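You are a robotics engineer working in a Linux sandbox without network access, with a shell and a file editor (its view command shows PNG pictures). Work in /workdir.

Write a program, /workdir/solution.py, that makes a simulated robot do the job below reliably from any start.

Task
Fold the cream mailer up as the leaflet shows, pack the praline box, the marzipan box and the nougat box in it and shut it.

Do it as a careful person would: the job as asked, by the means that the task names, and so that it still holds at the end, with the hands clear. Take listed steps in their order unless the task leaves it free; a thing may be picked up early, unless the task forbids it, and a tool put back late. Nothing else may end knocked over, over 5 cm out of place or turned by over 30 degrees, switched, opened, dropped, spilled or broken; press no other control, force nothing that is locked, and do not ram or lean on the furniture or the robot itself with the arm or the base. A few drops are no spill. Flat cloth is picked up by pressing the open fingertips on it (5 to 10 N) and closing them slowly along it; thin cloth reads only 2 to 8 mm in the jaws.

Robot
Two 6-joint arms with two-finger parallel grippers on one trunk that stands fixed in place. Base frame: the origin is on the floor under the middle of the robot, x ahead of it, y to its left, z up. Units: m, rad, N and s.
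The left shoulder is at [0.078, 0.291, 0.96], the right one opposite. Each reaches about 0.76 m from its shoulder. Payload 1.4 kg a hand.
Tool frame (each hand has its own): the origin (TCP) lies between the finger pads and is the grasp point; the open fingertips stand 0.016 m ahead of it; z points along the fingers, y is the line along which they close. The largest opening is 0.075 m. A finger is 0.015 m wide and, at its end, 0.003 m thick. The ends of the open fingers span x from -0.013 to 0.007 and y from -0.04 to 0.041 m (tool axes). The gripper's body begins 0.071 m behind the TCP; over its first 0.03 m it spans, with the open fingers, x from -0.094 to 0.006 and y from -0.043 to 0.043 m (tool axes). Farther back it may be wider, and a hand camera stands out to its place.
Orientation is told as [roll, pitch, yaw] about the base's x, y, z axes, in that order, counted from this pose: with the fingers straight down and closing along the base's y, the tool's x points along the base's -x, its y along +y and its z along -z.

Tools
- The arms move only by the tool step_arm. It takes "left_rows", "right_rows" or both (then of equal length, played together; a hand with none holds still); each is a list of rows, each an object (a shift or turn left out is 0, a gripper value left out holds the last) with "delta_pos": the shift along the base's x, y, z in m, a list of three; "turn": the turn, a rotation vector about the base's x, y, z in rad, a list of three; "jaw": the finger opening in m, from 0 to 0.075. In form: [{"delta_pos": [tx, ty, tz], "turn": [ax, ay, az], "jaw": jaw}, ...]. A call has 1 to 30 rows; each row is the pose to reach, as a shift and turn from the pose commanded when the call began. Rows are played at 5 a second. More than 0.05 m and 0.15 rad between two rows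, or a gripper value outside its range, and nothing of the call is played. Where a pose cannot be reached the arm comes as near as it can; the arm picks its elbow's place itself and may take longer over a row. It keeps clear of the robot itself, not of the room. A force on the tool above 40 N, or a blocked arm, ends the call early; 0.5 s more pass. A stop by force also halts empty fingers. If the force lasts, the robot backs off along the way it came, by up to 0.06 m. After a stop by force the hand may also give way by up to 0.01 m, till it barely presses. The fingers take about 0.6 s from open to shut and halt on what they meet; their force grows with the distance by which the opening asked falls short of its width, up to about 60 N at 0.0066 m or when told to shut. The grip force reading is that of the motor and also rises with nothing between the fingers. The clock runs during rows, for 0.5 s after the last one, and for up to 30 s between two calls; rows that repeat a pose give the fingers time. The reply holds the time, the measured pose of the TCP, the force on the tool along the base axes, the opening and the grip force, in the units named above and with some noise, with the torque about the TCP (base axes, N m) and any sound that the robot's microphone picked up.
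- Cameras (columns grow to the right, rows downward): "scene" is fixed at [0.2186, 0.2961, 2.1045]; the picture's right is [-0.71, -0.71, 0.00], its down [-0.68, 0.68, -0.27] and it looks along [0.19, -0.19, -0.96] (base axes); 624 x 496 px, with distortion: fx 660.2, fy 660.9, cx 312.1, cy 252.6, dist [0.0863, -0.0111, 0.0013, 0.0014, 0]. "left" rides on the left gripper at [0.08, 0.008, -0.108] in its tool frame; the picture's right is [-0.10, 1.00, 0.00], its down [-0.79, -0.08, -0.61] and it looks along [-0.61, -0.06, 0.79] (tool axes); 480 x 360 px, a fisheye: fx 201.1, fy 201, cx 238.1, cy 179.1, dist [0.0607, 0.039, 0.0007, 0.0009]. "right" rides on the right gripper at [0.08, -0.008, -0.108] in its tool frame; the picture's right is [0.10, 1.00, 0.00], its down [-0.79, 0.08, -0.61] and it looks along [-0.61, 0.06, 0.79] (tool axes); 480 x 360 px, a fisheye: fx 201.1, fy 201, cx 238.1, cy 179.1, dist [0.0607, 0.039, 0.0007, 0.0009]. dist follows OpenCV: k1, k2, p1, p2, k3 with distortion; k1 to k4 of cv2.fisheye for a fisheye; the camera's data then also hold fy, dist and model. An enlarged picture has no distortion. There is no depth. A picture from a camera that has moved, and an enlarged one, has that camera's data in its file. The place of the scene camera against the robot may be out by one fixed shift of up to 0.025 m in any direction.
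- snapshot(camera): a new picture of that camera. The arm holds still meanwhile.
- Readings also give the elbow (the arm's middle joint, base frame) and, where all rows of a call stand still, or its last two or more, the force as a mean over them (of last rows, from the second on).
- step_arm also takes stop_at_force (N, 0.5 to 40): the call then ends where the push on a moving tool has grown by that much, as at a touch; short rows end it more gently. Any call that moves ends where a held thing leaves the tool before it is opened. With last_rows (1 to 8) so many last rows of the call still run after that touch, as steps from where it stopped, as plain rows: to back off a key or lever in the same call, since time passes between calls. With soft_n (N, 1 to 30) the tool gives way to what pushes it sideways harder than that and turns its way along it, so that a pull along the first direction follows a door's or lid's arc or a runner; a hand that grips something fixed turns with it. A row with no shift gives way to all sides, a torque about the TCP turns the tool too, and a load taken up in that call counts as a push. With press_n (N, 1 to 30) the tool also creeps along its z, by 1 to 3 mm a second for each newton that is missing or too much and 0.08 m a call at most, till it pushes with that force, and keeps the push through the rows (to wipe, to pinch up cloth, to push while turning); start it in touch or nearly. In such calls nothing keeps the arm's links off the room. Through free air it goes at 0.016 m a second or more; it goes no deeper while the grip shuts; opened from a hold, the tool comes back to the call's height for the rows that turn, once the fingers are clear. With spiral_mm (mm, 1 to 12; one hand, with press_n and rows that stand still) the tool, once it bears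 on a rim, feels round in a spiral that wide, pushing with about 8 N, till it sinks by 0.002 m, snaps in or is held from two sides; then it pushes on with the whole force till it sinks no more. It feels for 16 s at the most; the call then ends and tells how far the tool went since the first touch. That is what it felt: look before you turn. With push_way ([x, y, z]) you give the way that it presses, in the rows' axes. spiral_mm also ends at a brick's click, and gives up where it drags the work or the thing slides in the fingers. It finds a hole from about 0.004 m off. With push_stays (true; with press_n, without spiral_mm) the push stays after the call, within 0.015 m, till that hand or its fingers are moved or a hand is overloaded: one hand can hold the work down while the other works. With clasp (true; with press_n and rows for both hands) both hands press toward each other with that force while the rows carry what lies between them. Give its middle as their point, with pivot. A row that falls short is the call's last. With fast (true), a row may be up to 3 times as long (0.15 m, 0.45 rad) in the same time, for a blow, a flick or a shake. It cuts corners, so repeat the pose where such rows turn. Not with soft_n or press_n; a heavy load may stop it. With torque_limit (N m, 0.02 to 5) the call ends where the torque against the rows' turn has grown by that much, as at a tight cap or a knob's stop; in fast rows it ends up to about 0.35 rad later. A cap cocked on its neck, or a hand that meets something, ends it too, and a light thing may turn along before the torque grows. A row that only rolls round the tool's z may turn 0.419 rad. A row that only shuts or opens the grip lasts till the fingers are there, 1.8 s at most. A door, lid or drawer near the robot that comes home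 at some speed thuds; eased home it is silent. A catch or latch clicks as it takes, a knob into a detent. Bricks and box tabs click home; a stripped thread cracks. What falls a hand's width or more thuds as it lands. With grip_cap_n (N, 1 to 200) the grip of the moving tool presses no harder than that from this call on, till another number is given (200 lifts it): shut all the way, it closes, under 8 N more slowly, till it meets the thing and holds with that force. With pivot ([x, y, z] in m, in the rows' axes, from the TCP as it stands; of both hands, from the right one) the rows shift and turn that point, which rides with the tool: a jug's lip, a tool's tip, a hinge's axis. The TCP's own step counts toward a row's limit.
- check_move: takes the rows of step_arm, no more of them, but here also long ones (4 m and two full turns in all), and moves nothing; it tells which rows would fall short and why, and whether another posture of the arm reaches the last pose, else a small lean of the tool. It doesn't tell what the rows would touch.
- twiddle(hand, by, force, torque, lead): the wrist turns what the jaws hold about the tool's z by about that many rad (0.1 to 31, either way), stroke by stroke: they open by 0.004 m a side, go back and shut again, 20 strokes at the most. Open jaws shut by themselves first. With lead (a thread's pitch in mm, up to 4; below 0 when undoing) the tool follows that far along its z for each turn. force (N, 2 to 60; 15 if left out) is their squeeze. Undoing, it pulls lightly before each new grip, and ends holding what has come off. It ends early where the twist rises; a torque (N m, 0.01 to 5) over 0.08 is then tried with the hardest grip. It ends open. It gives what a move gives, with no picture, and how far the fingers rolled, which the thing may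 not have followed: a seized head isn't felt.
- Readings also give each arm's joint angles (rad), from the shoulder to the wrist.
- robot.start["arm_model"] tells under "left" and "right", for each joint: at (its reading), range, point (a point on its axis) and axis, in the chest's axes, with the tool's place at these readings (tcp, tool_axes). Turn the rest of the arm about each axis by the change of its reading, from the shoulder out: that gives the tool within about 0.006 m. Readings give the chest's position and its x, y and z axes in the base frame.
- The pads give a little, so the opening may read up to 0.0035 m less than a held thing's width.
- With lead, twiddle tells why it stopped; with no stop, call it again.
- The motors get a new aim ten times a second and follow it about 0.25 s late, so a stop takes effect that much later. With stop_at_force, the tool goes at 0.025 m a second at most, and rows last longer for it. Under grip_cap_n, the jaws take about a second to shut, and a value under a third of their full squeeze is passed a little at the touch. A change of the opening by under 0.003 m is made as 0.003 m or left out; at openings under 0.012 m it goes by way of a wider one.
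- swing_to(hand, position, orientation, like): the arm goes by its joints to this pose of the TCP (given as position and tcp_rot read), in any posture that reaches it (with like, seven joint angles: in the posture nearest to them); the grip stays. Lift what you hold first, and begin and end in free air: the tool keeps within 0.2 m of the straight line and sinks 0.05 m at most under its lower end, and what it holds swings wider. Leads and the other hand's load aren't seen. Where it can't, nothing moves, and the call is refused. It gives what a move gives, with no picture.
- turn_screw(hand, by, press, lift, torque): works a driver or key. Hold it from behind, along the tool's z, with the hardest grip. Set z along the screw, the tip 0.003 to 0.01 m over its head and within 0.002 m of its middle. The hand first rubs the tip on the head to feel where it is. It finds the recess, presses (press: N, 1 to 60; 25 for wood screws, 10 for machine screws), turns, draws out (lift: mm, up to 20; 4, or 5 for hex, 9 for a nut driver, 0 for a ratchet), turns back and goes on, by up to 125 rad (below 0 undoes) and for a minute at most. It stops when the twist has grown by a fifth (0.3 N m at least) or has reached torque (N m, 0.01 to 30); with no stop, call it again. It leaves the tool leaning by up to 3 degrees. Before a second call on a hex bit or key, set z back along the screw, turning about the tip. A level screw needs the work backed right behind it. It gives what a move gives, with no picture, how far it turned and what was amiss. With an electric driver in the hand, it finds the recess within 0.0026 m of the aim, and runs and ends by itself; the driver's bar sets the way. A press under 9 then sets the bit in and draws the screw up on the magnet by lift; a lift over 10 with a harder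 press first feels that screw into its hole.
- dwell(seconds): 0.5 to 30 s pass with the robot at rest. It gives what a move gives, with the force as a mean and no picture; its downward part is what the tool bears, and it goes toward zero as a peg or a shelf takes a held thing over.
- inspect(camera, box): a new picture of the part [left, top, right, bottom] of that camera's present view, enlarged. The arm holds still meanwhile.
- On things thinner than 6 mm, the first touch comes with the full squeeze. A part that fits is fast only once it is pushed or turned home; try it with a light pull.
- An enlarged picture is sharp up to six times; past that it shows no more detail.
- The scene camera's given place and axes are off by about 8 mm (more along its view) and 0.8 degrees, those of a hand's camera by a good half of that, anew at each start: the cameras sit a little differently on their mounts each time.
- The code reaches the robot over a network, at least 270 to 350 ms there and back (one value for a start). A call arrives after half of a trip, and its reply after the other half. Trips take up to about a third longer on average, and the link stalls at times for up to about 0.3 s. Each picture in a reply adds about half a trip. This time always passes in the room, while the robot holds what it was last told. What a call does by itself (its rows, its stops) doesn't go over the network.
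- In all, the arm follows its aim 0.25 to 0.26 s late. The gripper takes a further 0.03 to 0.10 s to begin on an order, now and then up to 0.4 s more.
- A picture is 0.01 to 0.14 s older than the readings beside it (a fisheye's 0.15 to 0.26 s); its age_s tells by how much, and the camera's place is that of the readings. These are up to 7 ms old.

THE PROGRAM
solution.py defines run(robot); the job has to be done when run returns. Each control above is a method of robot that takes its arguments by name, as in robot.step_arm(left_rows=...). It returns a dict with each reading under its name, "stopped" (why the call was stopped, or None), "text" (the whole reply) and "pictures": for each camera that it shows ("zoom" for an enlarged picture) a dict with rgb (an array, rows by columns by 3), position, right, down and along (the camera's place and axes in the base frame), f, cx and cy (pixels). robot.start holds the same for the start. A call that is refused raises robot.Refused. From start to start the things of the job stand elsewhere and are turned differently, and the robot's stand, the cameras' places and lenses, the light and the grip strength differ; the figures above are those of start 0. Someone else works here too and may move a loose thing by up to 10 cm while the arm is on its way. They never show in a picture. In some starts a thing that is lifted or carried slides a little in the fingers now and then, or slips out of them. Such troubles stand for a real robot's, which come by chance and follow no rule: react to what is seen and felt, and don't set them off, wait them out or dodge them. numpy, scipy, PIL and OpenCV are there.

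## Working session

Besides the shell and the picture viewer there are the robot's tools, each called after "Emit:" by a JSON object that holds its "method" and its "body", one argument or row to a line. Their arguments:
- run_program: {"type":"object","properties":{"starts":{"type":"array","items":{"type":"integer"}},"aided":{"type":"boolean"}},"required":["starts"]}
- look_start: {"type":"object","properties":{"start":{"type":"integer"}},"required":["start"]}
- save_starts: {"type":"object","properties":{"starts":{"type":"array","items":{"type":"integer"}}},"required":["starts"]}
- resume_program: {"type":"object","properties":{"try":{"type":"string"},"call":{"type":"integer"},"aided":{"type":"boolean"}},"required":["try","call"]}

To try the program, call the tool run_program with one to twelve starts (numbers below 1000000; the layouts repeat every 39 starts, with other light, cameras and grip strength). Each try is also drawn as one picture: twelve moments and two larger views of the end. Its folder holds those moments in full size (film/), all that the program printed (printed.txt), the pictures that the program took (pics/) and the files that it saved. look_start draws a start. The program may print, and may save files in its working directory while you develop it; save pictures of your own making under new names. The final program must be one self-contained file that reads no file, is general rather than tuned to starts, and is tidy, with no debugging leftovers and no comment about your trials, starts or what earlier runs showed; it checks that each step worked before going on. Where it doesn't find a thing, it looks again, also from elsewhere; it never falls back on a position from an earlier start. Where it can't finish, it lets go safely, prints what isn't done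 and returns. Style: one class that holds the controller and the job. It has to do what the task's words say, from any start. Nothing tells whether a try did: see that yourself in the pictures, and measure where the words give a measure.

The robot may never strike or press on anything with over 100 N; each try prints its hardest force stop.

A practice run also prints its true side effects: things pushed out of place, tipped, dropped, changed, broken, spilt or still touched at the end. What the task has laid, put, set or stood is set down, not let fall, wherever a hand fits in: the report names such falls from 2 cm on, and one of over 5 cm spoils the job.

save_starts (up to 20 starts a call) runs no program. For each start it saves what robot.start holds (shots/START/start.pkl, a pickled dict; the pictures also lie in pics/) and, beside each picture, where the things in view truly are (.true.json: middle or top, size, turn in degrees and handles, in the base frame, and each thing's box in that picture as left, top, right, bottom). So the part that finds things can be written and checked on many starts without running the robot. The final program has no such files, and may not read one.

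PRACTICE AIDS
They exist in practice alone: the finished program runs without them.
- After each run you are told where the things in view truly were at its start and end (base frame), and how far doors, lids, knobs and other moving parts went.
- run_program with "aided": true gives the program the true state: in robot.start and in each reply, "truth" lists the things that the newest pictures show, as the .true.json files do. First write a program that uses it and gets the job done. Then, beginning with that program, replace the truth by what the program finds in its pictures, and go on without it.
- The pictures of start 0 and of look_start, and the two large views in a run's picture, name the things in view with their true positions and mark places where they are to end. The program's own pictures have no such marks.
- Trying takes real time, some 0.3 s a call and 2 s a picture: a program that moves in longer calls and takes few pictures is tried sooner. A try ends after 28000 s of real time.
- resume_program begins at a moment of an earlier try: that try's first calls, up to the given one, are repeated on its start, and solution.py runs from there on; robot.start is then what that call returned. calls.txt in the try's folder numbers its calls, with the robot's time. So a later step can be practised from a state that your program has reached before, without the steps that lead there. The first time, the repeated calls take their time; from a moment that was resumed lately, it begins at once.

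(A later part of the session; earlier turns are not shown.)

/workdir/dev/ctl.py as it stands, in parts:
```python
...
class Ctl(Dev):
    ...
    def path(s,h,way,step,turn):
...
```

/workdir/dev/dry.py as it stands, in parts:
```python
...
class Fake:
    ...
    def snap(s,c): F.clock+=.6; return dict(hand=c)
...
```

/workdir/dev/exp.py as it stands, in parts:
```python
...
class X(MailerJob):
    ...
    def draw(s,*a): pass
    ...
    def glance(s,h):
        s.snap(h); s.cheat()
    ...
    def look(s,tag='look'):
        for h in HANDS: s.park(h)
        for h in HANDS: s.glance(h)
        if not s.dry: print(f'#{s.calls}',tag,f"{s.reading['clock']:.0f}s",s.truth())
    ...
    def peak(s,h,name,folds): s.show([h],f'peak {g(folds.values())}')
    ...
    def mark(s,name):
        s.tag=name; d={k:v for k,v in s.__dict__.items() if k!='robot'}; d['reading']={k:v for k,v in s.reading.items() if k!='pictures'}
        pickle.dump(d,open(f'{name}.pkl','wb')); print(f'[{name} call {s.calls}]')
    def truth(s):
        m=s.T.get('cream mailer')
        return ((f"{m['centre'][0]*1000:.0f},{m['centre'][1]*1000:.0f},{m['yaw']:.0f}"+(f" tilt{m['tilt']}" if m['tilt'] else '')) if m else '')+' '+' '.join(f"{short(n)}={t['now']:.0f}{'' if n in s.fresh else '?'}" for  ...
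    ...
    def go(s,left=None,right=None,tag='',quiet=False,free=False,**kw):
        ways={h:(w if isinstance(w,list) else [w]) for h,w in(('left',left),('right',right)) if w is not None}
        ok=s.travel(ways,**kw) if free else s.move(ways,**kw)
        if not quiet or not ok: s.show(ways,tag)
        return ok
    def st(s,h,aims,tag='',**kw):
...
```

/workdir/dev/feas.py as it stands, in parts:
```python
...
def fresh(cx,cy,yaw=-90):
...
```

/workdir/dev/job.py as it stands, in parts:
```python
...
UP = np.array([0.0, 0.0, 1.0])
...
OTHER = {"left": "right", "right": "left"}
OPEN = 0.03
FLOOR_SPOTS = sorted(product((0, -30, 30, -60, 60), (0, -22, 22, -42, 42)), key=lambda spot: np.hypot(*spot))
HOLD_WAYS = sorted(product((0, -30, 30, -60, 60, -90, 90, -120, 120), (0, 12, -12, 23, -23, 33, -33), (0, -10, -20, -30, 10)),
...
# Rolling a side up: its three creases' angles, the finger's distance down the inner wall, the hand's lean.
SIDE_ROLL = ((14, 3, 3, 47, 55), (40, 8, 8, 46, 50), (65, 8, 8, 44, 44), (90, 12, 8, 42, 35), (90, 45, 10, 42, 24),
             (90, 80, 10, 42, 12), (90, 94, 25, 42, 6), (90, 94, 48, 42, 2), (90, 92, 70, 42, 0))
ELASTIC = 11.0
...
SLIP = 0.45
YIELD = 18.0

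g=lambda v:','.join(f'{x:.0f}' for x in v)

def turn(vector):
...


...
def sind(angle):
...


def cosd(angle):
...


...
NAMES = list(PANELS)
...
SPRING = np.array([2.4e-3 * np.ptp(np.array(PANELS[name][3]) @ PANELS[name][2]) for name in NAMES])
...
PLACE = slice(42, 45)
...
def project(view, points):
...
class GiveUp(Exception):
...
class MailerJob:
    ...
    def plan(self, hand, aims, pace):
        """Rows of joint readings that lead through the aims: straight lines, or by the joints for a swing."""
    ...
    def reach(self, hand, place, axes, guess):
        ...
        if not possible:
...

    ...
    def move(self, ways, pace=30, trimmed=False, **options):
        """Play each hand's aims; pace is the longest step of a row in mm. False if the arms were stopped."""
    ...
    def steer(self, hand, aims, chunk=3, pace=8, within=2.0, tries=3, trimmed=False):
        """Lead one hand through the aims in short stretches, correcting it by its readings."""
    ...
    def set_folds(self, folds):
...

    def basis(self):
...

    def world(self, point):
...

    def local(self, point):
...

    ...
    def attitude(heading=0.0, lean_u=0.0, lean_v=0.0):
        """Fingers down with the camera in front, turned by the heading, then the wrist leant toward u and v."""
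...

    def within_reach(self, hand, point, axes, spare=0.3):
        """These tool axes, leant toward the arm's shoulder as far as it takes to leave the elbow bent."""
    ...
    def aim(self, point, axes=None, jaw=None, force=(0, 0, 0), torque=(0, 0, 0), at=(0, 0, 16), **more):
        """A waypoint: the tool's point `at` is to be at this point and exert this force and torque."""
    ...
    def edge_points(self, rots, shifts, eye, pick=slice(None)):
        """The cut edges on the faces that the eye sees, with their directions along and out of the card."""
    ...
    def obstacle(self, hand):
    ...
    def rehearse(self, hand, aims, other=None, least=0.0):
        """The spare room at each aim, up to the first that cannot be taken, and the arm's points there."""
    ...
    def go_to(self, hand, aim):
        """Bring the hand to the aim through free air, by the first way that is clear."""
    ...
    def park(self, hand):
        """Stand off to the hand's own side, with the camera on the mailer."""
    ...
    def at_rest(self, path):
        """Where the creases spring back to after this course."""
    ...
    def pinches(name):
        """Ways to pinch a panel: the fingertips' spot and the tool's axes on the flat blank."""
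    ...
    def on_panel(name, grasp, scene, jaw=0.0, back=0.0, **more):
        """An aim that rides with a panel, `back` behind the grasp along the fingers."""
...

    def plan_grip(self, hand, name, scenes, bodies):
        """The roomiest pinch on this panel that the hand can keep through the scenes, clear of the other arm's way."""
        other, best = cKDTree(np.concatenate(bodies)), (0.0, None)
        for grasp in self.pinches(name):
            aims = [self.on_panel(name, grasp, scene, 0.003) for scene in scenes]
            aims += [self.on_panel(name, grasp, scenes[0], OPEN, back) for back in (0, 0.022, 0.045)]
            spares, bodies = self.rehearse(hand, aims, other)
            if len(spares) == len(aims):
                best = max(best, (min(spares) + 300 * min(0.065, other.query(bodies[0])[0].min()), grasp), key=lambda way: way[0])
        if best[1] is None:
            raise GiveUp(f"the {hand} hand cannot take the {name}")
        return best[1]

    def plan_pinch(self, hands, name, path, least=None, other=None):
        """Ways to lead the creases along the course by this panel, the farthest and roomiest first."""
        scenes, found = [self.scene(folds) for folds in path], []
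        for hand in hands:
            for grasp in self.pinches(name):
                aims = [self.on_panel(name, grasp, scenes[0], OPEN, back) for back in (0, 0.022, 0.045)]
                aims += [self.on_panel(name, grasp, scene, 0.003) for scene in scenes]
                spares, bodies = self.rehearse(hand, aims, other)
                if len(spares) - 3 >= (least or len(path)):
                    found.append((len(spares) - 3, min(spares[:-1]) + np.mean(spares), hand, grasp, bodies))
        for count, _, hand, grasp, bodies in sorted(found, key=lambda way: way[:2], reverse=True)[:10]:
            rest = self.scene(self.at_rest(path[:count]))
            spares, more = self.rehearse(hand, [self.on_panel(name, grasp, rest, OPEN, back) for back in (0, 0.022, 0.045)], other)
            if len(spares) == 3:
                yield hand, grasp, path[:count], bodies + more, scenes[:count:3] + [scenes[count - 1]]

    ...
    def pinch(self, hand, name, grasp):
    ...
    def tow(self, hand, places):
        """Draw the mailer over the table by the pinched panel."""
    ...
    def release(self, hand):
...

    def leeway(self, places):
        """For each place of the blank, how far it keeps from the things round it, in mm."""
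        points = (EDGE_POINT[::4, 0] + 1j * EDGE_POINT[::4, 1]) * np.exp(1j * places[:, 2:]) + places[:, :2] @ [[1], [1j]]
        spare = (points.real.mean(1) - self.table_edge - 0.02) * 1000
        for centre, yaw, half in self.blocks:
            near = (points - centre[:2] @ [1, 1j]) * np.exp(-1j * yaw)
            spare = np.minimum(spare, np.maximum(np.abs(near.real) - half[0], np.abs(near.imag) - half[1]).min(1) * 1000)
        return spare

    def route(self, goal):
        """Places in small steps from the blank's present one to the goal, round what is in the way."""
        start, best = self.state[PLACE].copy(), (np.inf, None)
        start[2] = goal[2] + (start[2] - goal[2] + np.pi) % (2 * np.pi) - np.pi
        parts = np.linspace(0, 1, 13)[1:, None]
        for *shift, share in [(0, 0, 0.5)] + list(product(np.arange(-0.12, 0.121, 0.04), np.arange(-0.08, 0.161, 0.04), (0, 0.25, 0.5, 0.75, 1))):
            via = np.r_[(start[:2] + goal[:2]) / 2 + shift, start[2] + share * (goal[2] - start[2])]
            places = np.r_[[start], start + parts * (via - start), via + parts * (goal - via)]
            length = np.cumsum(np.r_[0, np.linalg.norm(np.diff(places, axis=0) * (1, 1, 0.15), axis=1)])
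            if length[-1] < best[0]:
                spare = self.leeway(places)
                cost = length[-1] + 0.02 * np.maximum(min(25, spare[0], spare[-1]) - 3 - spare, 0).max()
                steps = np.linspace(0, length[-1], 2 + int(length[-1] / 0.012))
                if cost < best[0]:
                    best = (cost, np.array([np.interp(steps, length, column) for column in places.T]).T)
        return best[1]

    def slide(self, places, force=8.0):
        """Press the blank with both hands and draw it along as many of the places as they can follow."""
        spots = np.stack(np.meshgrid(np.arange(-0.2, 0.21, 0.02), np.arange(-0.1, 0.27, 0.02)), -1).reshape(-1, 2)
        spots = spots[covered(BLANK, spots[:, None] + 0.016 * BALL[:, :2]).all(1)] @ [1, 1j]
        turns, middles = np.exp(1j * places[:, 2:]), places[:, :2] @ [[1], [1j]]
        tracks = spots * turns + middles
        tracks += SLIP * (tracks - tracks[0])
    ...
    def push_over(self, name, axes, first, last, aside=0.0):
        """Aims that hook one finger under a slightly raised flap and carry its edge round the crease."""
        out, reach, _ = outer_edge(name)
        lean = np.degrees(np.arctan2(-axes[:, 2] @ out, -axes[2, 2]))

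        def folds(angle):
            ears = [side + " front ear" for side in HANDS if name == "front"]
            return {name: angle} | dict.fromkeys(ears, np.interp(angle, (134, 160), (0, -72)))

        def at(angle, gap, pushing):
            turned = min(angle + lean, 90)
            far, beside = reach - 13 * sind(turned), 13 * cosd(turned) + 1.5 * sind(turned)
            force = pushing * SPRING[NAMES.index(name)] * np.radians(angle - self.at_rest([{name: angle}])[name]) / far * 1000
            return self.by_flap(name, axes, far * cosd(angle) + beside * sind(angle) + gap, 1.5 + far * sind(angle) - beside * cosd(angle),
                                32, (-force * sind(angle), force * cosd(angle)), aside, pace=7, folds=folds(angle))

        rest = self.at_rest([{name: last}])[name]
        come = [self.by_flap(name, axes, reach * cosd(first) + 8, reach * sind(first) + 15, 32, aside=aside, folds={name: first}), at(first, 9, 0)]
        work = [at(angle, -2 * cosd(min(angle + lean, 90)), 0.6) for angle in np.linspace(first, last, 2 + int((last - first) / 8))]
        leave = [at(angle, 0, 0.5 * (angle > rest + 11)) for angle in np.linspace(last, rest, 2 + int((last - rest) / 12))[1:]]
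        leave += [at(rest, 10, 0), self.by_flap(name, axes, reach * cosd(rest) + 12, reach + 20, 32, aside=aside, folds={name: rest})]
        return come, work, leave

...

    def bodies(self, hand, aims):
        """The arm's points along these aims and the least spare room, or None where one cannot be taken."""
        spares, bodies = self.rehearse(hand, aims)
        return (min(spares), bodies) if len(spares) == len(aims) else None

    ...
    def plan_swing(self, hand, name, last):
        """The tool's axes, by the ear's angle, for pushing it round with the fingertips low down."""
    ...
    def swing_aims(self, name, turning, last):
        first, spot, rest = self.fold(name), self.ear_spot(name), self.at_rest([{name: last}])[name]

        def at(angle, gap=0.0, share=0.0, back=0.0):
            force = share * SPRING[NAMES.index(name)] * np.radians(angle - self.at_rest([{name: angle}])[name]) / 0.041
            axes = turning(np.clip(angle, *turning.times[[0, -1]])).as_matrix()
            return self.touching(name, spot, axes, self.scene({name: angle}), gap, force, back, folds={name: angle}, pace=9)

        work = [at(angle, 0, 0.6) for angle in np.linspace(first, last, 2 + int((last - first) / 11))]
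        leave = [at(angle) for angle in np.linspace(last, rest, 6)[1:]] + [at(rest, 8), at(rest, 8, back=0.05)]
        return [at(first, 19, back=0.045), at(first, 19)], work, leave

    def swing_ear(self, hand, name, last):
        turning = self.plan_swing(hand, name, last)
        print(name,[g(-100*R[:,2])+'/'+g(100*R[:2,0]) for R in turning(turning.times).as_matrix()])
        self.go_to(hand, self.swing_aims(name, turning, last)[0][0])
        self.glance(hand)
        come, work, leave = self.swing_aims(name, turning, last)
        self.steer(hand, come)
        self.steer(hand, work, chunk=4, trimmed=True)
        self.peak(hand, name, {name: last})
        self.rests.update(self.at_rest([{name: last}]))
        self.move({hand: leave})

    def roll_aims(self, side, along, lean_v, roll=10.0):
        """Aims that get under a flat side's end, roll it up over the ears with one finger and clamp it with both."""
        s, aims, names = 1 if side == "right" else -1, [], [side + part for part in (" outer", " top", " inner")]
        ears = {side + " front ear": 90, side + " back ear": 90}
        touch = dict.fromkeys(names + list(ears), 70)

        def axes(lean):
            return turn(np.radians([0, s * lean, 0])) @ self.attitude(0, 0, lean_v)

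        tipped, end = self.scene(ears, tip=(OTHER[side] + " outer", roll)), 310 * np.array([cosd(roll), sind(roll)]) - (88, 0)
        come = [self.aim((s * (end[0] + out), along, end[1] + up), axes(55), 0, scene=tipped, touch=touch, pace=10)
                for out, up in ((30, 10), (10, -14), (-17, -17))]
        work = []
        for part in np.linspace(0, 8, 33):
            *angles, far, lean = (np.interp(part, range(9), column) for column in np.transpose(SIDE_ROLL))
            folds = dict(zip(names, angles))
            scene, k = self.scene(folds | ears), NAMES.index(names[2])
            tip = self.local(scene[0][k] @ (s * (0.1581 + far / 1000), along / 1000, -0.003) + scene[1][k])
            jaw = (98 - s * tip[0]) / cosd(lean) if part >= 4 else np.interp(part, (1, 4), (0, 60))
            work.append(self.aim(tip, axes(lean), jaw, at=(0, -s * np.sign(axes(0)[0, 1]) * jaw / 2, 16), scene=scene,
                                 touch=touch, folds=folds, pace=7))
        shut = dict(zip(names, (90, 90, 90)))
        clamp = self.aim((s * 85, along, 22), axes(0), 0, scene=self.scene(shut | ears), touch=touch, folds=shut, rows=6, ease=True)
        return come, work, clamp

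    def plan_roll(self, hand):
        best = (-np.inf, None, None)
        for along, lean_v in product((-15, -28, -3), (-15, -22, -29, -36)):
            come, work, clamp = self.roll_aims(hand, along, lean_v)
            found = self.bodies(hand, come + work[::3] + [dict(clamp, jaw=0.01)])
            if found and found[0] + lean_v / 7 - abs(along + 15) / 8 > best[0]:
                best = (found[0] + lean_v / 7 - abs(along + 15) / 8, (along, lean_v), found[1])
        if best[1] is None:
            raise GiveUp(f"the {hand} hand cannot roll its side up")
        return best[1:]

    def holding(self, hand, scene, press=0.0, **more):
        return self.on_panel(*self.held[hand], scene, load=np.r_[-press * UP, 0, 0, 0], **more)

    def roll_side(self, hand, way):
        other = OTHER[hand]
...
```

View /tmp/m.png

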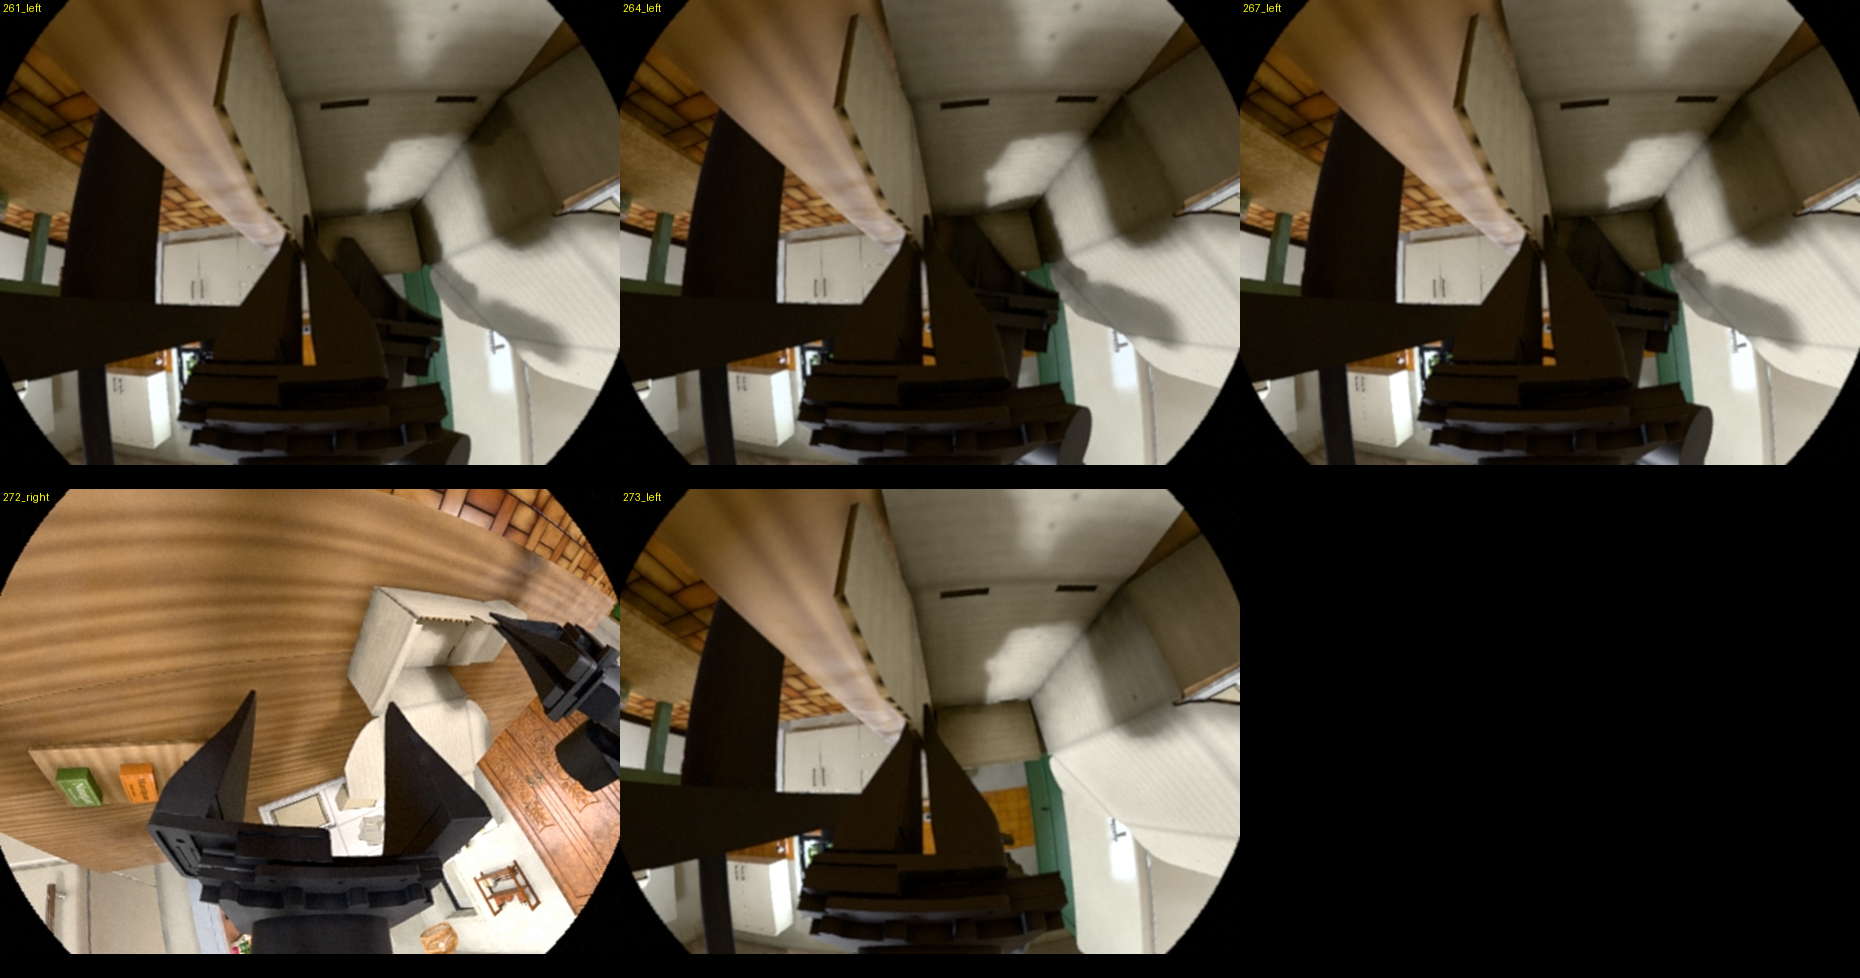

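```bash
cd /workdir; cat > solution.py <<'EOF'
import sys, re; sys.path.insert(0,'/workdir/dev')
from exp import *
def run(robot):
    J=X(robot,('046',216)); A=J.attitude
    h='right'; o='left'; s=1
    def peek():
        v=J.snap('left'); u=project(v,J.world(np.array([80,0,20.]))); J.robot.inspect(camera='left',box=[int(u[0]-50),int(u[1]-38),int(u[0]+50),int(u[1]+38)])
    peek()
    ax=J.within_reach(h,(84,0,100),A(0,0,-10))
    J.go_to(h,J.aim((84,0,100),ax,0)); J.st(h,[J.aim((83,0,74),ax,0)],'over')
    for f in (4,8,14,22):
        J.go(None,[J.aim((83,0,66),ax,0,(0,0,-f),rows=4)],tag=str(f))
    peek()
    J.go(None,[J.aim((83,0,80),ax,0),J.aim((83,0,100),ax,0)],tag='up'); J.park(h); J.glance(h); peek(); print(J.truth())
EOF
python3 dev/dry.py 12 2>&1 | tail -3; tail -3 runs/046_start12/calls.txt
```

```text
    local = (points - view["place"]) @ view["axes"]
                      ~~~~^^^^^^^^^
KeyError: 'place'
214 562.2 s step_arm
215 562.6 s snapshot
216 563.1 s snapshot
```

Emit:
{"method": "resume_program", "body": {
  "try": "046_start12",
  "call": 216,
  "aided": true
}}

```text
start 12: the program ran to its end; ended at 594 s after 18 calls; force stops 0; side effects: parcel front is still touched; picture: runs/047_start12/film.png
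truly, at the start (base frame, m): cream mailer middle [0.421, 0.167, 0.721], turned -84.0 degrees; praline box middle [0.623, -0.085, 0.739], turned -102.0 degrees; cream mailer inside top [0.425, 0.168, 0.723], turned -84.0 degrees; marzipan box middle [0.607, -0.161, 0.738], turned -102.0 degrees; nougat box middle [0.59, -0.237, 0.738], turned -102.0 degrees; cream mailer front wall middle [0.336, 0.158, 0.721], turned to 0.0 degrees (shut 90.0, open 0.0); cream mailer right front ear middle [0.348, 0.05, 0.721], turned to -0.0 degrees (shut 90.0, open 0.0); cream mailer right outer wall middle [0.433, 0.048, 0.721], turned to -0.0 degrees (shut 90.0, open 0.0); cream mailer left front ear middle [0.326, 0.267, 0.721], turned to -0.0 degrees (shut 90.0, open 0.0); cream mailer right wall top middle [0.437, 0.013, 0.721], turned to 0.0 degrees (shut 90.0, open 0.0); cream mailer right inner wall middle [0.441, -0.021, 0.721], turned to 0.0 degrees (shut 90.0, open 0.0); cream mailer left outer wall middle [0.408, 0.287, 0.721], turned to -0.0 degrees (shut 90.0, open 0.0); cream mailer back wall middle [0.506, 0.176, 0.721], turned to -0.0 degrees (shut 90.0, open 0.0); cream mailer right back ear middle [0.516, 0.068, 0.721], turned to 0.0 degrees (shut 90.0, open 0.0); cream mailer left wall top middle [0.405, 0.321, 0.721], turned to 0.0 degrees (shut 90.0, open 0.0); cream mailer left back ear middle [0.493, 0.284, 0.721], turned to 0.0 degrees (shut 90.0, open 0.0)
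truly, at the end (base frame, m): cream mailer middle [0.429, 0.202, 0.721], turned -90.0 degrees; praline box middle [0.623, -0.085, 0.739], turned -102.0 degrees; cream mailer inside top [0.433, 0.202, 0.723], turned -90.0 degrees; marzipan box middle [0.607, -0.161, 0.738], turned -102.0 degrees; nougat box middle [0.59, -0.237, 0.738], turned -102.0 degrees; cream mailer front wall middle [0.374, 0.202, 0.753], turned to 87.8 degrees (shut 90.0, open 0.0); cream mailer left front ear middle [0.37, 0.311, 0.751], turned to -10.6 degrees (shut 90.0, open 0.0); cream mailer left outer wall middle [0.43, 0.322, 0.722], turned to 0.5 degrees (shut 90.0, open 0.0); cream mailer back wall middle [0.484, 0.202, 0.753], turned to 88.0 degrees (shut 90.0, open 0.0); cream mailer left wall top middle [0.43, 0.357, 0.722], turned to 1.0 degrees (shut 90.0, open 0.0); cream mailer right wall top middle [0.428, 0.117, 0.784], turned to 92.9 degrees (shut 90.0, open 0.0); cream mailer left back ear middle [0.499, 0.305, 0.751], turned to -36.6 degrees (shut 90.0, open 0.0); cream mailer right front ear middle [0.397, 0.117, 0.753], turned to 89.5 degrees (shut 90.0, open 0.0); cream mailer right outer wall middle [0.428, 0.113, 0.753], turned to 89.5 degrees (shut 90.0, open 0.0); cream mailer right inner wall middle [0.428, 0.121, 0.753], turned to 86.5 degrees (shut 90.0, open 0.0); cream mailer right lid wing middle [0.513, 0.101, 0.829], turned to 1.3 degrees (shut 90.0, open 0.0)
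truly, parts that move: cream mailer front wall turns from 90 (shut) to 0 (open) degrees: 0 at the start, 0 to 87.8 on the way, 87.8 at the end; cream mailer right front ear turns from 90 (shut) to 0 (open) degrees: -0 at the start, -0 to 90 on the way, 89.5 at the end; cream mailer right outer wall turns from 90 (shut) to 0 (open) degrees: -0 at the start, -0 to 90.4 on the way, 89.5 at the end; cream mailer left front ear turns from 90 (shut) to 0 (open) degrees: -0 at the start, -10.7 to -0 on the way, -10.6 at the end; cream mailer right wall top turns from 90 (shut) to 0 (open) degrees: 0 at the start, 0 to 94 on the way, 92.9 at the end; cream mailer right inner wall turns from 90 (shut) to 0 (open) degrees: 0 at the start, 0 to 111.6 on the way, 86.5 at the end; cream mailer left outer wall turns from 90 (shut) to 0 (open) degrees: -0 at the start, -0 to 0.8 on the way, 0.5 at the end; cream mailer back wall turns from 90 (shut) to 0 (open) degrees: -0 at the start, -0 to 88 on the way, 88 at the end
#223 over trim-0,-13,-6,6,-21,-10 575s r=84,-1,71 e=1,-1,-3 r=1 F=0.3,-0.9,2.6 w=0   | 429,202,-90 FW=88 RFE=90 ROW=90 LFE=-11 RWT=79 RIW=100 BW=83 RBE=90 LBE=-37? L=-31?
#224 4 577s r=84,-1,69 e=1,-1,3 r=0 F=-0.1,0.1,-3.9 w=0  ['heard: click, click'] | 429,202,-90 FW=88 RFE=90 ROW=90 LFE=-11 RWT=80 RIW=99 BW=88 RBE=90 LBE=-37? L=-31
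#225 8 579s r=84,-1,68 e=1,-1,2 r=0 F=-0.1,0.1,-8.0 w=0   | 429,202,-90 FW=88 RFE=90 ROW=90 LFE=-11 RWT=80 RIW=99 BW=88 RBE=90 LBE=-37? L=-31
#226 14 581s r=84,-2,66 e=1,-2,0 r=1 F=-0.6,0.5,-15.3 w=0   | 429,202,-90 FW=88 RFE=90 ROW=90 LFE=-11 RWT=82 RIW=98 BW=88 RBE=90 LBE=-37? L=-31
#227 22 583s r=86,-4,61 e=3,-4,-5 r=1 F=0.5,-0.2,-20.3 w=0   | 429,202,-90 FW=88 RFE=90 ROW=90 LFE=-11 RWT=94 RIW=86 BW=88 RBE=90 LBE=-37? L=-31
#230 up 587s r=85,-0,98 e=2,0,-2 r=1 F=-0.5,0.2,-0.8 w=0   | 429,202,-90 FW=88 RFE=90 ROW=90 LFE=-11 RWT=93 RIW=86 BW=88 RBE=90 LBE=-37? L=-31
429,202,-90 FW=88 RFE=90 ROW=90 LFE=-11 RWT=93 RIW=86 BW=88 RBE=90? LBE=-37 L=-31?
```

```bash
cd /workdir
python3 - <<'EOF'
s=open('dev/job.py').read()
a=s.index("    def roll_aims(self"); 
s=s[:a]+'''    def roll_aims(self, side, along, lean_v, roll=10.0):
        """Aims that get under a flat side's end, roll it up over the ears with one finger and clamp it with both."""
        s, names = SIGN[side], [side + part for part in SIDE]
        ears = {side + " front ear": 90, side + " back ear": 90}
        touch = dict.fromkeys(names + list(ears), 70) | {"floor": 9, "table": 9}

        def axes(lean):
            return turn(np.radians([0, s * lean, 0])) @ self.attitude(0, 0, lean_v)

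        tipped, end = self.scene(ears, tip=(OTHER[side] + " outer", roll)), 310 * np.array([cosd(roll), sind(roll)]) - (88, 0)
        come = [self.aim((s * (end[0] + out), along, end[1] + up), axes(55), 0, scene=tipped, touch=touch, pace=10)
                for out, up in ((30, 10), (10, -14), (-17, -17))]
        work = []
        for part in np.linspace(0, 8, 33):
            *angles, far, lean = (np.interp(part, range(9), column) for column in np.transpose(SIDE_ROLL))
            folds = dict(zip(names, angles))
            scene, k = self.scene(folds | ears), NAMES.index(names[2])
            tip = self.local(scene[0][k] @ (s * (0.1581 + far / 1000), along / 1000, -0.003) + scene[1][k])
            jaw = (98 - s * tip[0]) / cosd(lean) if part >= 4 else np.interp(part, (1, 4), (0, 60))
            push = np.interp(part, (2, 3), (0.8, 1.8)) * scene[0][k][:, 2] @ self.basis()
            work.append(self.aim(tip, axes(lean), jaw, push, at=(0, -s * np.sign(axes(0)[0, 1]) * jaw / 2, 16), scene=scene,
                                 touch=touch, folds=folds, pace=7))
        shut = dict(zip(names, (90, 71, 109)))
        more = dict(scene=self.scene(shut | ears), touch=touch, folds=shut)
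        clamp = [self.aim((s * 85, along, 13), axes(0), 0, rows=6, ease=True, **more),
                 self.aim((s * 85, along, 11), axes(0), 0, (0, 0, -6), rows=8, **more),
                 self.aim((s * 85, along, 12), axes(0), 0, rows=2, **more),
                 self.aim((s * 82, along, 12), axes(0), 28, rows=7, ease=True, **more),
                 self.aim((s * 82, along - 25, 85), axes(0), 28, pace=14, **more)]
        return come, work, clamp

    def plan_roll(self, hand):
        best = (-np.inf, None, None)
        for along, lean_v in product((-15, -5, 5), (-15, -8, -22, -29)):
            come, work, clamp = self.roll_aims(hand, along, lean_v)
            found = self.bodies(hand, come + work[::4] + clamp[-2:])
            if found and found[0] - abs(lean_v + 15) / 7 - abs(along + 10) / 8 > best[0]:
                best = (found[0] - abs(lean_v + 15) / 7 - abs(along + 10) / 8, (along, lean_v), found[1])
        if best[1] is None:
            raise GiveUp(f"the {hand} hand cannot roll its side up")
        return best[1:]

    def holding(self, hand, scene, press=0.0, **more):
        return self.on_panel(*self.held[hand], scene, load=np.r_[-press * UP, 0, 0, 0], **more)

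    def roll_side(self, hand, way):
        other = OTHER[hand]
        come, work, clamp = self.roll_aims(hand, *way)
        self.move({other: [self.holding(other, come[0]["scene"], 3, rows=5)]})
        self.go_to(hand, come[0])
        self.steer(hand, come[:2])
        self.peak(hand, "", {})
        self.move({hand: come[2:]}, trimmed=True)
        self.move({other: [self.holding(other, self.scene({}), 8, rows=5)], hand: [dict(work[0], rows=5)]})
        for i in range(1, len(work), 16):
            self.move({hand: work[i:i + 16]})
            self.peak(hand, "", work[i:i + 16][-1]["folds"])
        for aim in clamp:
            self.move({hand: [aim]})
            self.peak(hand, "", {})

    def press_top(self, hand):
        """Press a rolled side down with both fingertips until its tabs click into the floor."""
        s, scene, best = SIGN[hand], self.scene({}), (-np.inf, None)
        for heading, lean_u, lean_v in product((90, -90, 60, -60, 0), (0, 10, 20, 30), (0, -10, -20)):
            axes, jaw = self.attitude(heading, s * lean_u, lean_v), 24 * (abs(heading) == 90 and lean_v == 0)
            aims = [self.aim((s * 84, -8, height), axes, jaw, scene=scene, touch={hand + part: 16 for part in SIDE + EARS})
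                    for height in (105, 76, 67)]
            found = self.bodies(hand, aims)
            if found and found[0] + 4 * abs(sind(heading)) - np.hypot(lean_u, lean_v) / 4 > best[0]:
                best = (found[0] + 4 * abs(sind(heading)) - np.hypot(lean_u, lean_v) / 4, aims)
        over, near, on = best[1]
        print('top',-100*on['axes'][:,2]@self.basis(),on['axes'][:,0]@self.basis(),on['jaw'])
        self.go_to(hand, over)
        self.steer(hand, [near])
        self.move({hand: [dict(on, load=np.r_[-19 * UP, 0, 0, 0], rows=10), dict(on, load=np.r_[-19 * UP, 0, 0, 0], rows=3)]}, trimmed=True)
        self.peak(hand, "", {})
        self.move({hand: [near, over]})

    def fold_side(self, hand):
        other, (way, bodies) = OTHER[hand], self.plan_roll(hand)
        upright = {"front": 88}
        grasp = self.plan_grip(other, "front", [self.scene({}), self.scene(upright), self.scene(upright, tip=(other + " outer", 10))], bodies)
        print(way, grasp[0] * 1000, grasp[1][:, 2])
        self.pinch(other, "front", grasp)
        self.move({other: [self.holding(other, self.scene(upright), 8, rows=3, folds=upright)]})
        for ear in EARS:
            self.swing_ear(hand, hand + ear, 156)
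        self.park(hand)
        self.glance(hand)
        self.mark(hand + 'ears')
        self.roll_side(hand, way)
        self.press_top(hand)
        self.release(other)
'''
s=s.replace('OPEN = 0.03\n','SIGN = {"left": -1, "right": 1}\nSIDE = (" outer", " top", " inner")\nEARS = (" front ear", " back ear")\nOPEN = 0.03\n')
s=s.replace("(90, 94, 48, 42, 2), (90, 92, 70, 42, 0))","(90, 90, 50, 43, 2), (90, 88, 72, 45, 0))").replace("(90, 94, 25, 42, 6)","(90, 86, 30, 42, 6)").replace("(90, 80, 10, 42, 12)","(90, 74, 14, 42, 12)").replace("(90, 45, 10, 42, 24)","(90, 44, 13, 42, 24)")
s=s.replace("force = share * SPRING[NAMES.index(name)] * np.radians(angle - self.at_rest([{name: angle}])[name]) / 0.041","force = share * SPRING[NAMES.index(name)] * np.radians(min(angle - first, YIELD)) / 0.041").replace("work = [at(angle, 0, 0.6) for angle in np.linspace(first, last, 2 + int((last - first) / 11))]","work = [at(angle, 0, 1) for angle in np.linspace(first, last, 2 + int((last - first) / 11))]")
s=s.replace("force = pushing * SPRING[NAMES.index(name)] * np.radians(angle - self.at_rest([{name: angle}])[name]) / far * 1000","force = pushing * SPRING[NAMES.index(name)] * np.radians(min(angle - first + 5, YIELD)) / far * 1000").replace("-2 * cosd(min(angle + lean, 90)), 0.6)","-2 * cosd(min(angle + lean, 90)), 1)")
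open('dev/job.py','w').write(s)
EOF
cat > solution.py <<'EOF'
import sys, re; sys.path.insert(0,'/workdir/dev')
from exp import *
def run(robot):
    J=X(robot,('047',234)); A=J.attitude
    F={'right top':90,'right inner':90,'right outer':90,'right back ear':90,'back':88}; J.set_folds(F); J.rests.update(F)
    J.release('left'); J.park('left')
    J.fold_side('left'); J.look(); J.mark('sides'); J.draw()
EOF
time python3 dev/dry.py 12
```

```text
(-5, -22) [  26.2 -106.     0. ] [-0.8  0.6  0. ]
left front ear ['-46,-39,80/82,-54', '-44,-56,70/84,-53', '-44,-56,70/84,-53', '-44,-56,70/84,-53', '-46,-39,80/82,-54', '-47,-0,88/76,-50', '-47,20,86/74,-45', '-47,20,86/74,-45']Traceback (most recent call last):
  File "/workdir/dev/dry.py", line 90, in <module>
    runpy.run_path('/workdir/solution.py')['run'](F); print('dry time',round(F.clock))
    ~~~~~~~~~~~~~~~~~~~~~~~~~~~~~~~~~~~~~~~~~~~~~^^^
  File "/workdir/solution.py", line 7, in run
    J.fold_side('left'); J.look(); J.mark('sides'); J.draw()
    ~~~~~~~~~~~^^^^^^^^
  File "/workdir/dev/job.py", line 1320, in fold_side
    self.swing_ear(hand, hand + ear, 156)
    ~~~~~~~~~~~~~~^^^^^^^^^^^^^^^^^^^^^^^
  File "/workdir/dev/job.py", line 1222, in swing_ear
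    turning = self.plan_swing(hand, name, last)
  File "/workdir/dev/job.py", line 1203, in plan_swing
    return Slerp(keys, Rotation.from_matrix(self.thread(hand, stations, ways)))
                                            ~~~~~~~~~~~^^^^^^^^^^^^^^^^^^^^^^
  File "/workdir/dev/job.py", line 1180, in thread
    raise GiveUp(f"the {hand} hand finds no way through {len(links)}")
job.GiveUp: the left hand finds no way through 1

real	0m5.115s
user	0m5.149s
sys	0m0.084s
```

```bash
cd /workdir; cat > /tmp/f1.py <<'EOF'
import sys; sys.path.insert(0,'/workdir/dev')
from feas import *
from multiprocessing import Pool
def test(a):
    h,cx,cy,yaw=a; J=fresh(cx,cy,yaw); o=OTHER[h]
    F={'front':88,'back':85,'lid':-31,h+' front ear':-20,h+' back ear':-38,o+' front ear':-20,o+' back ear':-38}
    if h=='left': F.update({'right front ear':90,'right back ear':90,'right outer':90,'right top':90,'right inner':90})
    J.set_folds(F); J.rests.update(F); r=''
    try:
        way,b=J.plan_roll(h); r+='R'
        gr=J.plan_grip(o,'front',[J.scene({}),J.scene({},tip=(o+' outer',10))],b); r+='G'
        a=J.on_panel('front',gr,J.scene({})); J.last[o]['q']=J.reach(o,a['point']-a['axes']@TIP,a['axes'],J.chain[o]['rest']); J.last[o]['jaw']=0.003
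    except GiveUp: return r
    for e in EARS:
        try: J.plan_swing(h,h+e,156); r+=e[1]
        except GiveUp as x: r+=str(x)[-1]
        J.set_folds({h+e:88})
    return r
if __name__=='__main__':
  h=sys.argv[1]; ys=eval(sys.argv[2])
  with Pool(2) as p:
    for yaw in eval(sys.argv[3]):
        for cx in (.36,.42):
            print(h,yaw,cx,dict(zip(ys,p.map(test,[(h,cx,cy,yaw) for cy in ys]))),flush=True)
EOF
time python3 /tmp/f1.py left "(.04,.1,.16,.22)" "(-105,-90,-75,-60)"
```

```text
left -105 0.36 {0.04: 'RGfb', 0.1: 'RGf1', 0.16: 'RGf1', 0.22: ''}
left -105 0.42 {0.04: 'RGf1', 0.1: 'RGf1', 0.16: 'RGf1', 0.22: ''}
left -90 0.36 {0.04: 'RGfb', 0.1: 'RGfb', 0.16: 'RGfb', 0.22: 'RGf2'}
left -90 0.42 {0.04: 'RGfb', 0.1: 'RGfb', 0.16: 'RGf1', 0.22: 'RGf1'}
left -75 0.36 {0.04: '', 0.1: '', 0.16: '', 0.22: ''}
left -75 0.42 {0.04: 'RGfb', 0.1: 'RGfb', 0.16: 'RGfb', 0.22: 'RGfb'}
left -60 0.36 {0.04: '', 0.1: '', 0.16: '', 0.22: ''}
left -60 0.42 {0.04: '', 0.1: '', 0.16: '', 0.22: ''}
real	0m26.559s
user	0m48.261s
sys	0m0.084s
```

```bash
cd /workdir; python3 - <<'EOF'
s=open('dev/job.py').read()
a=s.index("    def leeway(self"); b=s.index("    def route(self")
s=s[:a]+'''    def leeway(self, places):
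        """For each place of the mailer, how far it keeps from the things round it, in mm."""
        card = self.edge_points(*self.scene({}, np.zeros(3)), UP, slice(None, None, 4))[0]
        points = (card[:, 0] + 1j * card[:, 1]) * np.exp(1j * places[:, 2:]) + places[:, :2] @ [[1], [1j]]
        spare = (np.minimum(points.real.mean(1) - 0.02, places[:, 0] + 0.03) - self.table_edge) * 1000
        for centre, yaw, half in self.blocks:
            near = (points - centre[:2] @ [1, 1j]) * np.exp(-1j * yaw)
            beside = np.maximum(np.abs(near.real) - half[0], np.abs(near.imag) - half[1])
            spare = np.minimum(spare, np.maximum(beside, card[:, 2] - centre[2] - half[2]).min(1) * 1000)
        return spare

    def suppose(self, places, plan):
        """The first of these places at which the plan can be made, and that plan."""
        state, last = self.state.copy(), dict(self.last)
        for place in places:
            self.state[PLACE] = place
            try:
                return place, plan()
            except GiveUp:
                continue
            finally:
                self.state, self.last = state.copy(), dict(last)
        raise GiveUp("the hands find no place where they can work on the mailer")

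    def places_near(self, x, y, yaw):
        """Free places for the standing mailer, the nearest to this one first."""
        steps = np.array(list(product((0, -0.03, 0.03, -0.06), (0, 0.04, -0.04, 0.08, 0.12, 0.16), (0, -10, 10, -20))))
        steps = steps[np.argsort(np.linalg.norm(steps / (0.03, 0.04, 9), axis=1), kind="stable")]
        places = (steps + (x, y, yaw)) * (1, 1, np.pi / 180)
        return places[(self.leeway(places) > 20) & (places[:, 0] > self.table_edge + 0.06)]

'''+s[b:]
a=s.index("    def fold_side(self")
s=s[:a]+'''    def plan_side(self, hand, start):
        """Where the other hand holds the front wall, and how this one swings the ears in and rolls the side up."""
        other, (way, bodies) = OTHER[hand], self.plan_roll(hand)
        upright = {"front": 88}
        scenes = [self.scene({}, start), self.scene(upright), self.scene(upright, tip=(other + " outer", 10))]
        grasp, turnings = self.plan_grip(other, "front", scenes, bodies), []
        self.last[other] = dict(q=self.joints_at(other, self.on_panel("front", grasp, scenes[1])), jaw=0.003)
        self.set_folds(upright)
        for ear in EARS:
            turnings.append(self.plan_swing(hand, hand + ear, EAR_PEAK))
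            self.set_folds({hand + ear: 88})
        return grasp, turnings, way

    def joints_at(self, hand, aim):
        return self.reach(hand, aim["point"] - aim["axes"] @ aim["at"], aim["axes"], self.chain[hand]["rest"])

    def fold_side(self, hand):
        other, start = OTHER[hand], self.state[PLACE].copy()
        place, (grasp, turnings, way) = self.suppose(self.places_near(0.4, 0.1, -90), lambda: self.plan_side(hand, start))
        print(place * [1000, 1000, 57.3], way, grasp[0] * 1000, grasp[1][:, 2])
        self.pinch(other, "front", grasp)
        self.move({other: [self.holding(other, self.scene({"front": 88}), rows=3, folds={"front": 88})]})
        self.tow(other, self.route(place))
        self.move({other: [self.holding(other, self.scene({}), 8, rows=3)]})
        for ear, turning in zip(EARS, turnings):
            self.swing_ear(hand, hand + ear, turning, EAR_PEAK)
        self.park(hand)
        self.glance(hand)
        self.mark(hand + 'ears')
        self.roll_side(hand, way)
        self.press_top(hand)
        self.release(other)
'''
s=s.replace('''    def swing_ear(self, hand, name, last):
        turning = self.plan_swing(hand, name, last)
''','''    def swing_ear(self, hand, name, turning, last):
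''')
s=s.replace("YIELD = 18.0\n","YIELD = 18.0\nEAR_PEAK = 156.0\n")
open('dev/job.py','w').write(s)
EOF
time python3 dev/dry.py 12
```

```text
[370. 180. -90.] (-15, -15) [  26.2 -106.     0. ] [-0.8  0.6  0. ]
left front ear ['-47,-20,86/88,-5', '-46,-39,80/88,-10', '-46,-39,80/88,-10', '-46,-39,80/88,-10', '-47,-20,86/88,-5', '-47,20,86/88,5', '-47,20,86/88,5', '-47,20,86/88,5']
left back ear ['-79,-0,62/0,-100', '-73,-51,45/54,-84', '-73,-51,45/54,-84', '-78,-18,60/39,-89', '-64,-0,77/38,-87', '-47,-0,88/76,-50', '-47,0,88/88,-0', '-47,-0,88/88,-0', '-64,-0,77/66,50', '-64,-0,77/66,50']
   fold_side:1359 swing_ear:1250 (12 rows) left table -0@9
[leftears] 90s
top [  0.   0. 100.] [ 1. -0.  0.] 0.024
   fold_side:1364 press_top:1329 (6 rows) hands -2@6
   fold_side:1364 press_top:1330 (13 rows) hands -8@11
   fold_side:1364 press_top:1332 (10 rows) hands -7@1
[sides] 156s
dry time 156
real	0m30.661s
user	0m30.758s
sys	0m0.092s
```

```bash
cd /workdir; python3 - <<'EOF'
s=open('dev/job.py').read()
a=s.index("    def plan_grip(self"); b=s.index("    def plan_pinch(self")
s=s[:a]+'''    def plan_grip(self, hand, name, start, scenes, bodies):
        """The roomiest pinch on this panel that the hand can keep through the scenes, clear of the other arm's way."""
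        other, best = cKDTree(np.concatenate(bodies)), (0.0, None)
        for grasp in self.pinches(name):
            spares, bodies = self.rehearse(hand, [self.on_panel(name, grasp, scene, 0.003) for scene in scenes], other)
            come = len(spares) == len(scenes) and self.bodies(hand, [self.on_panel(name, grasp, start, OPEN, back) for back in (0, 0.022, 0.045)])
            if come:
                best = max(best, (min(come[0], *spares) + 300 * min(0.065, other.query(bodies[0])[0].min()), grasp), key=lambda way: way[0])
        if best[1] is None:
            raise GiveUp(f"the {hand} hand cannot take the {name}")
        return best[1]

'''+s[b:]
s=s.replace('''        scenes = [self.scene({}, start), self.scene(upright), self.scene(upright, tip=(other + " outer", 10))]
        grasp, turnings = self.plan_grip(other, "front", scenes, bodies), []
        self.last[other] = dict(q=self.joints_at(other, self.on_panel("front", grasp, scenes[1])), jaw=0.003)''','''        scenes = [self.scene(upright), self.scene(upright, tip=(other + " outer", 10))]
        grasp, turnings = self.plan_grip(other, "front", self.scene({}, start), scenes, bodies), []
        self.last[other] = dict(q=self.joints_at(other, self.on_panel("front", grasp, scenes[0])), jaw=0.003)''')
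s=s.replace('''    def bodies(self, hand, aims):
        """The arm's points along these aims and the least spare room, or None where one cannot be taken."""
        spares, bodies = self.rehearse(hand, aims)''','''    def bodies(self, hand, aims, other=None):
        """The least spare room along these aims and the arm's points, or None where one cannot be taken."""
        spares, bodies = self.rehearse(hand, aims, other)''')
s=s.replace('''            found = self.bodies(hand, aims)
            if found and found[0] + 4 * abs(sind(heading))''','''            found = self.bodies(hand, aims, self.obstacle(OTHER[hand]))
            if found and found[0] + 4 * abs(sind(heading))''')
open('dev/job.py','w').write(s)
EOF
time python3 dev/dry.py 12
```

```text
[370. 140. -90.] (-15, -15) [  26.2 -106.     0. ] [-0.8  0.6  0. ]
left front ear ['-47,-20,86/88,-5', '-46,-39,80/88,-10', '-46,-39,80/88,-10', '-46,-39,80/88,-10', '-47,-20,86/88,-5', '-47,20,86/88,5', '-47,20,86/88,5', '-47,20,86/88,5']
left back ear ['-79,-0,62/0,-100', '-78,18,60/-39,-89', '-78,18,60/-39,-89', '-78,18,60/-9,-98', '-64,0,77/38,-87', '-47,-0,88/76,-50', '-47,0,88/88,-0', '-47,-0,88/88,-0', '-64,-0,77/66,50', '-64,-0,77/66,50']
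[leftears] 90s
top [-17.4   0.   98.5] [ 1.  -0.   0.2] 0.024
[sides] 154s
dry time 154
real	0m30.167s
user	0m30.280s
sys	0m0.052s
```

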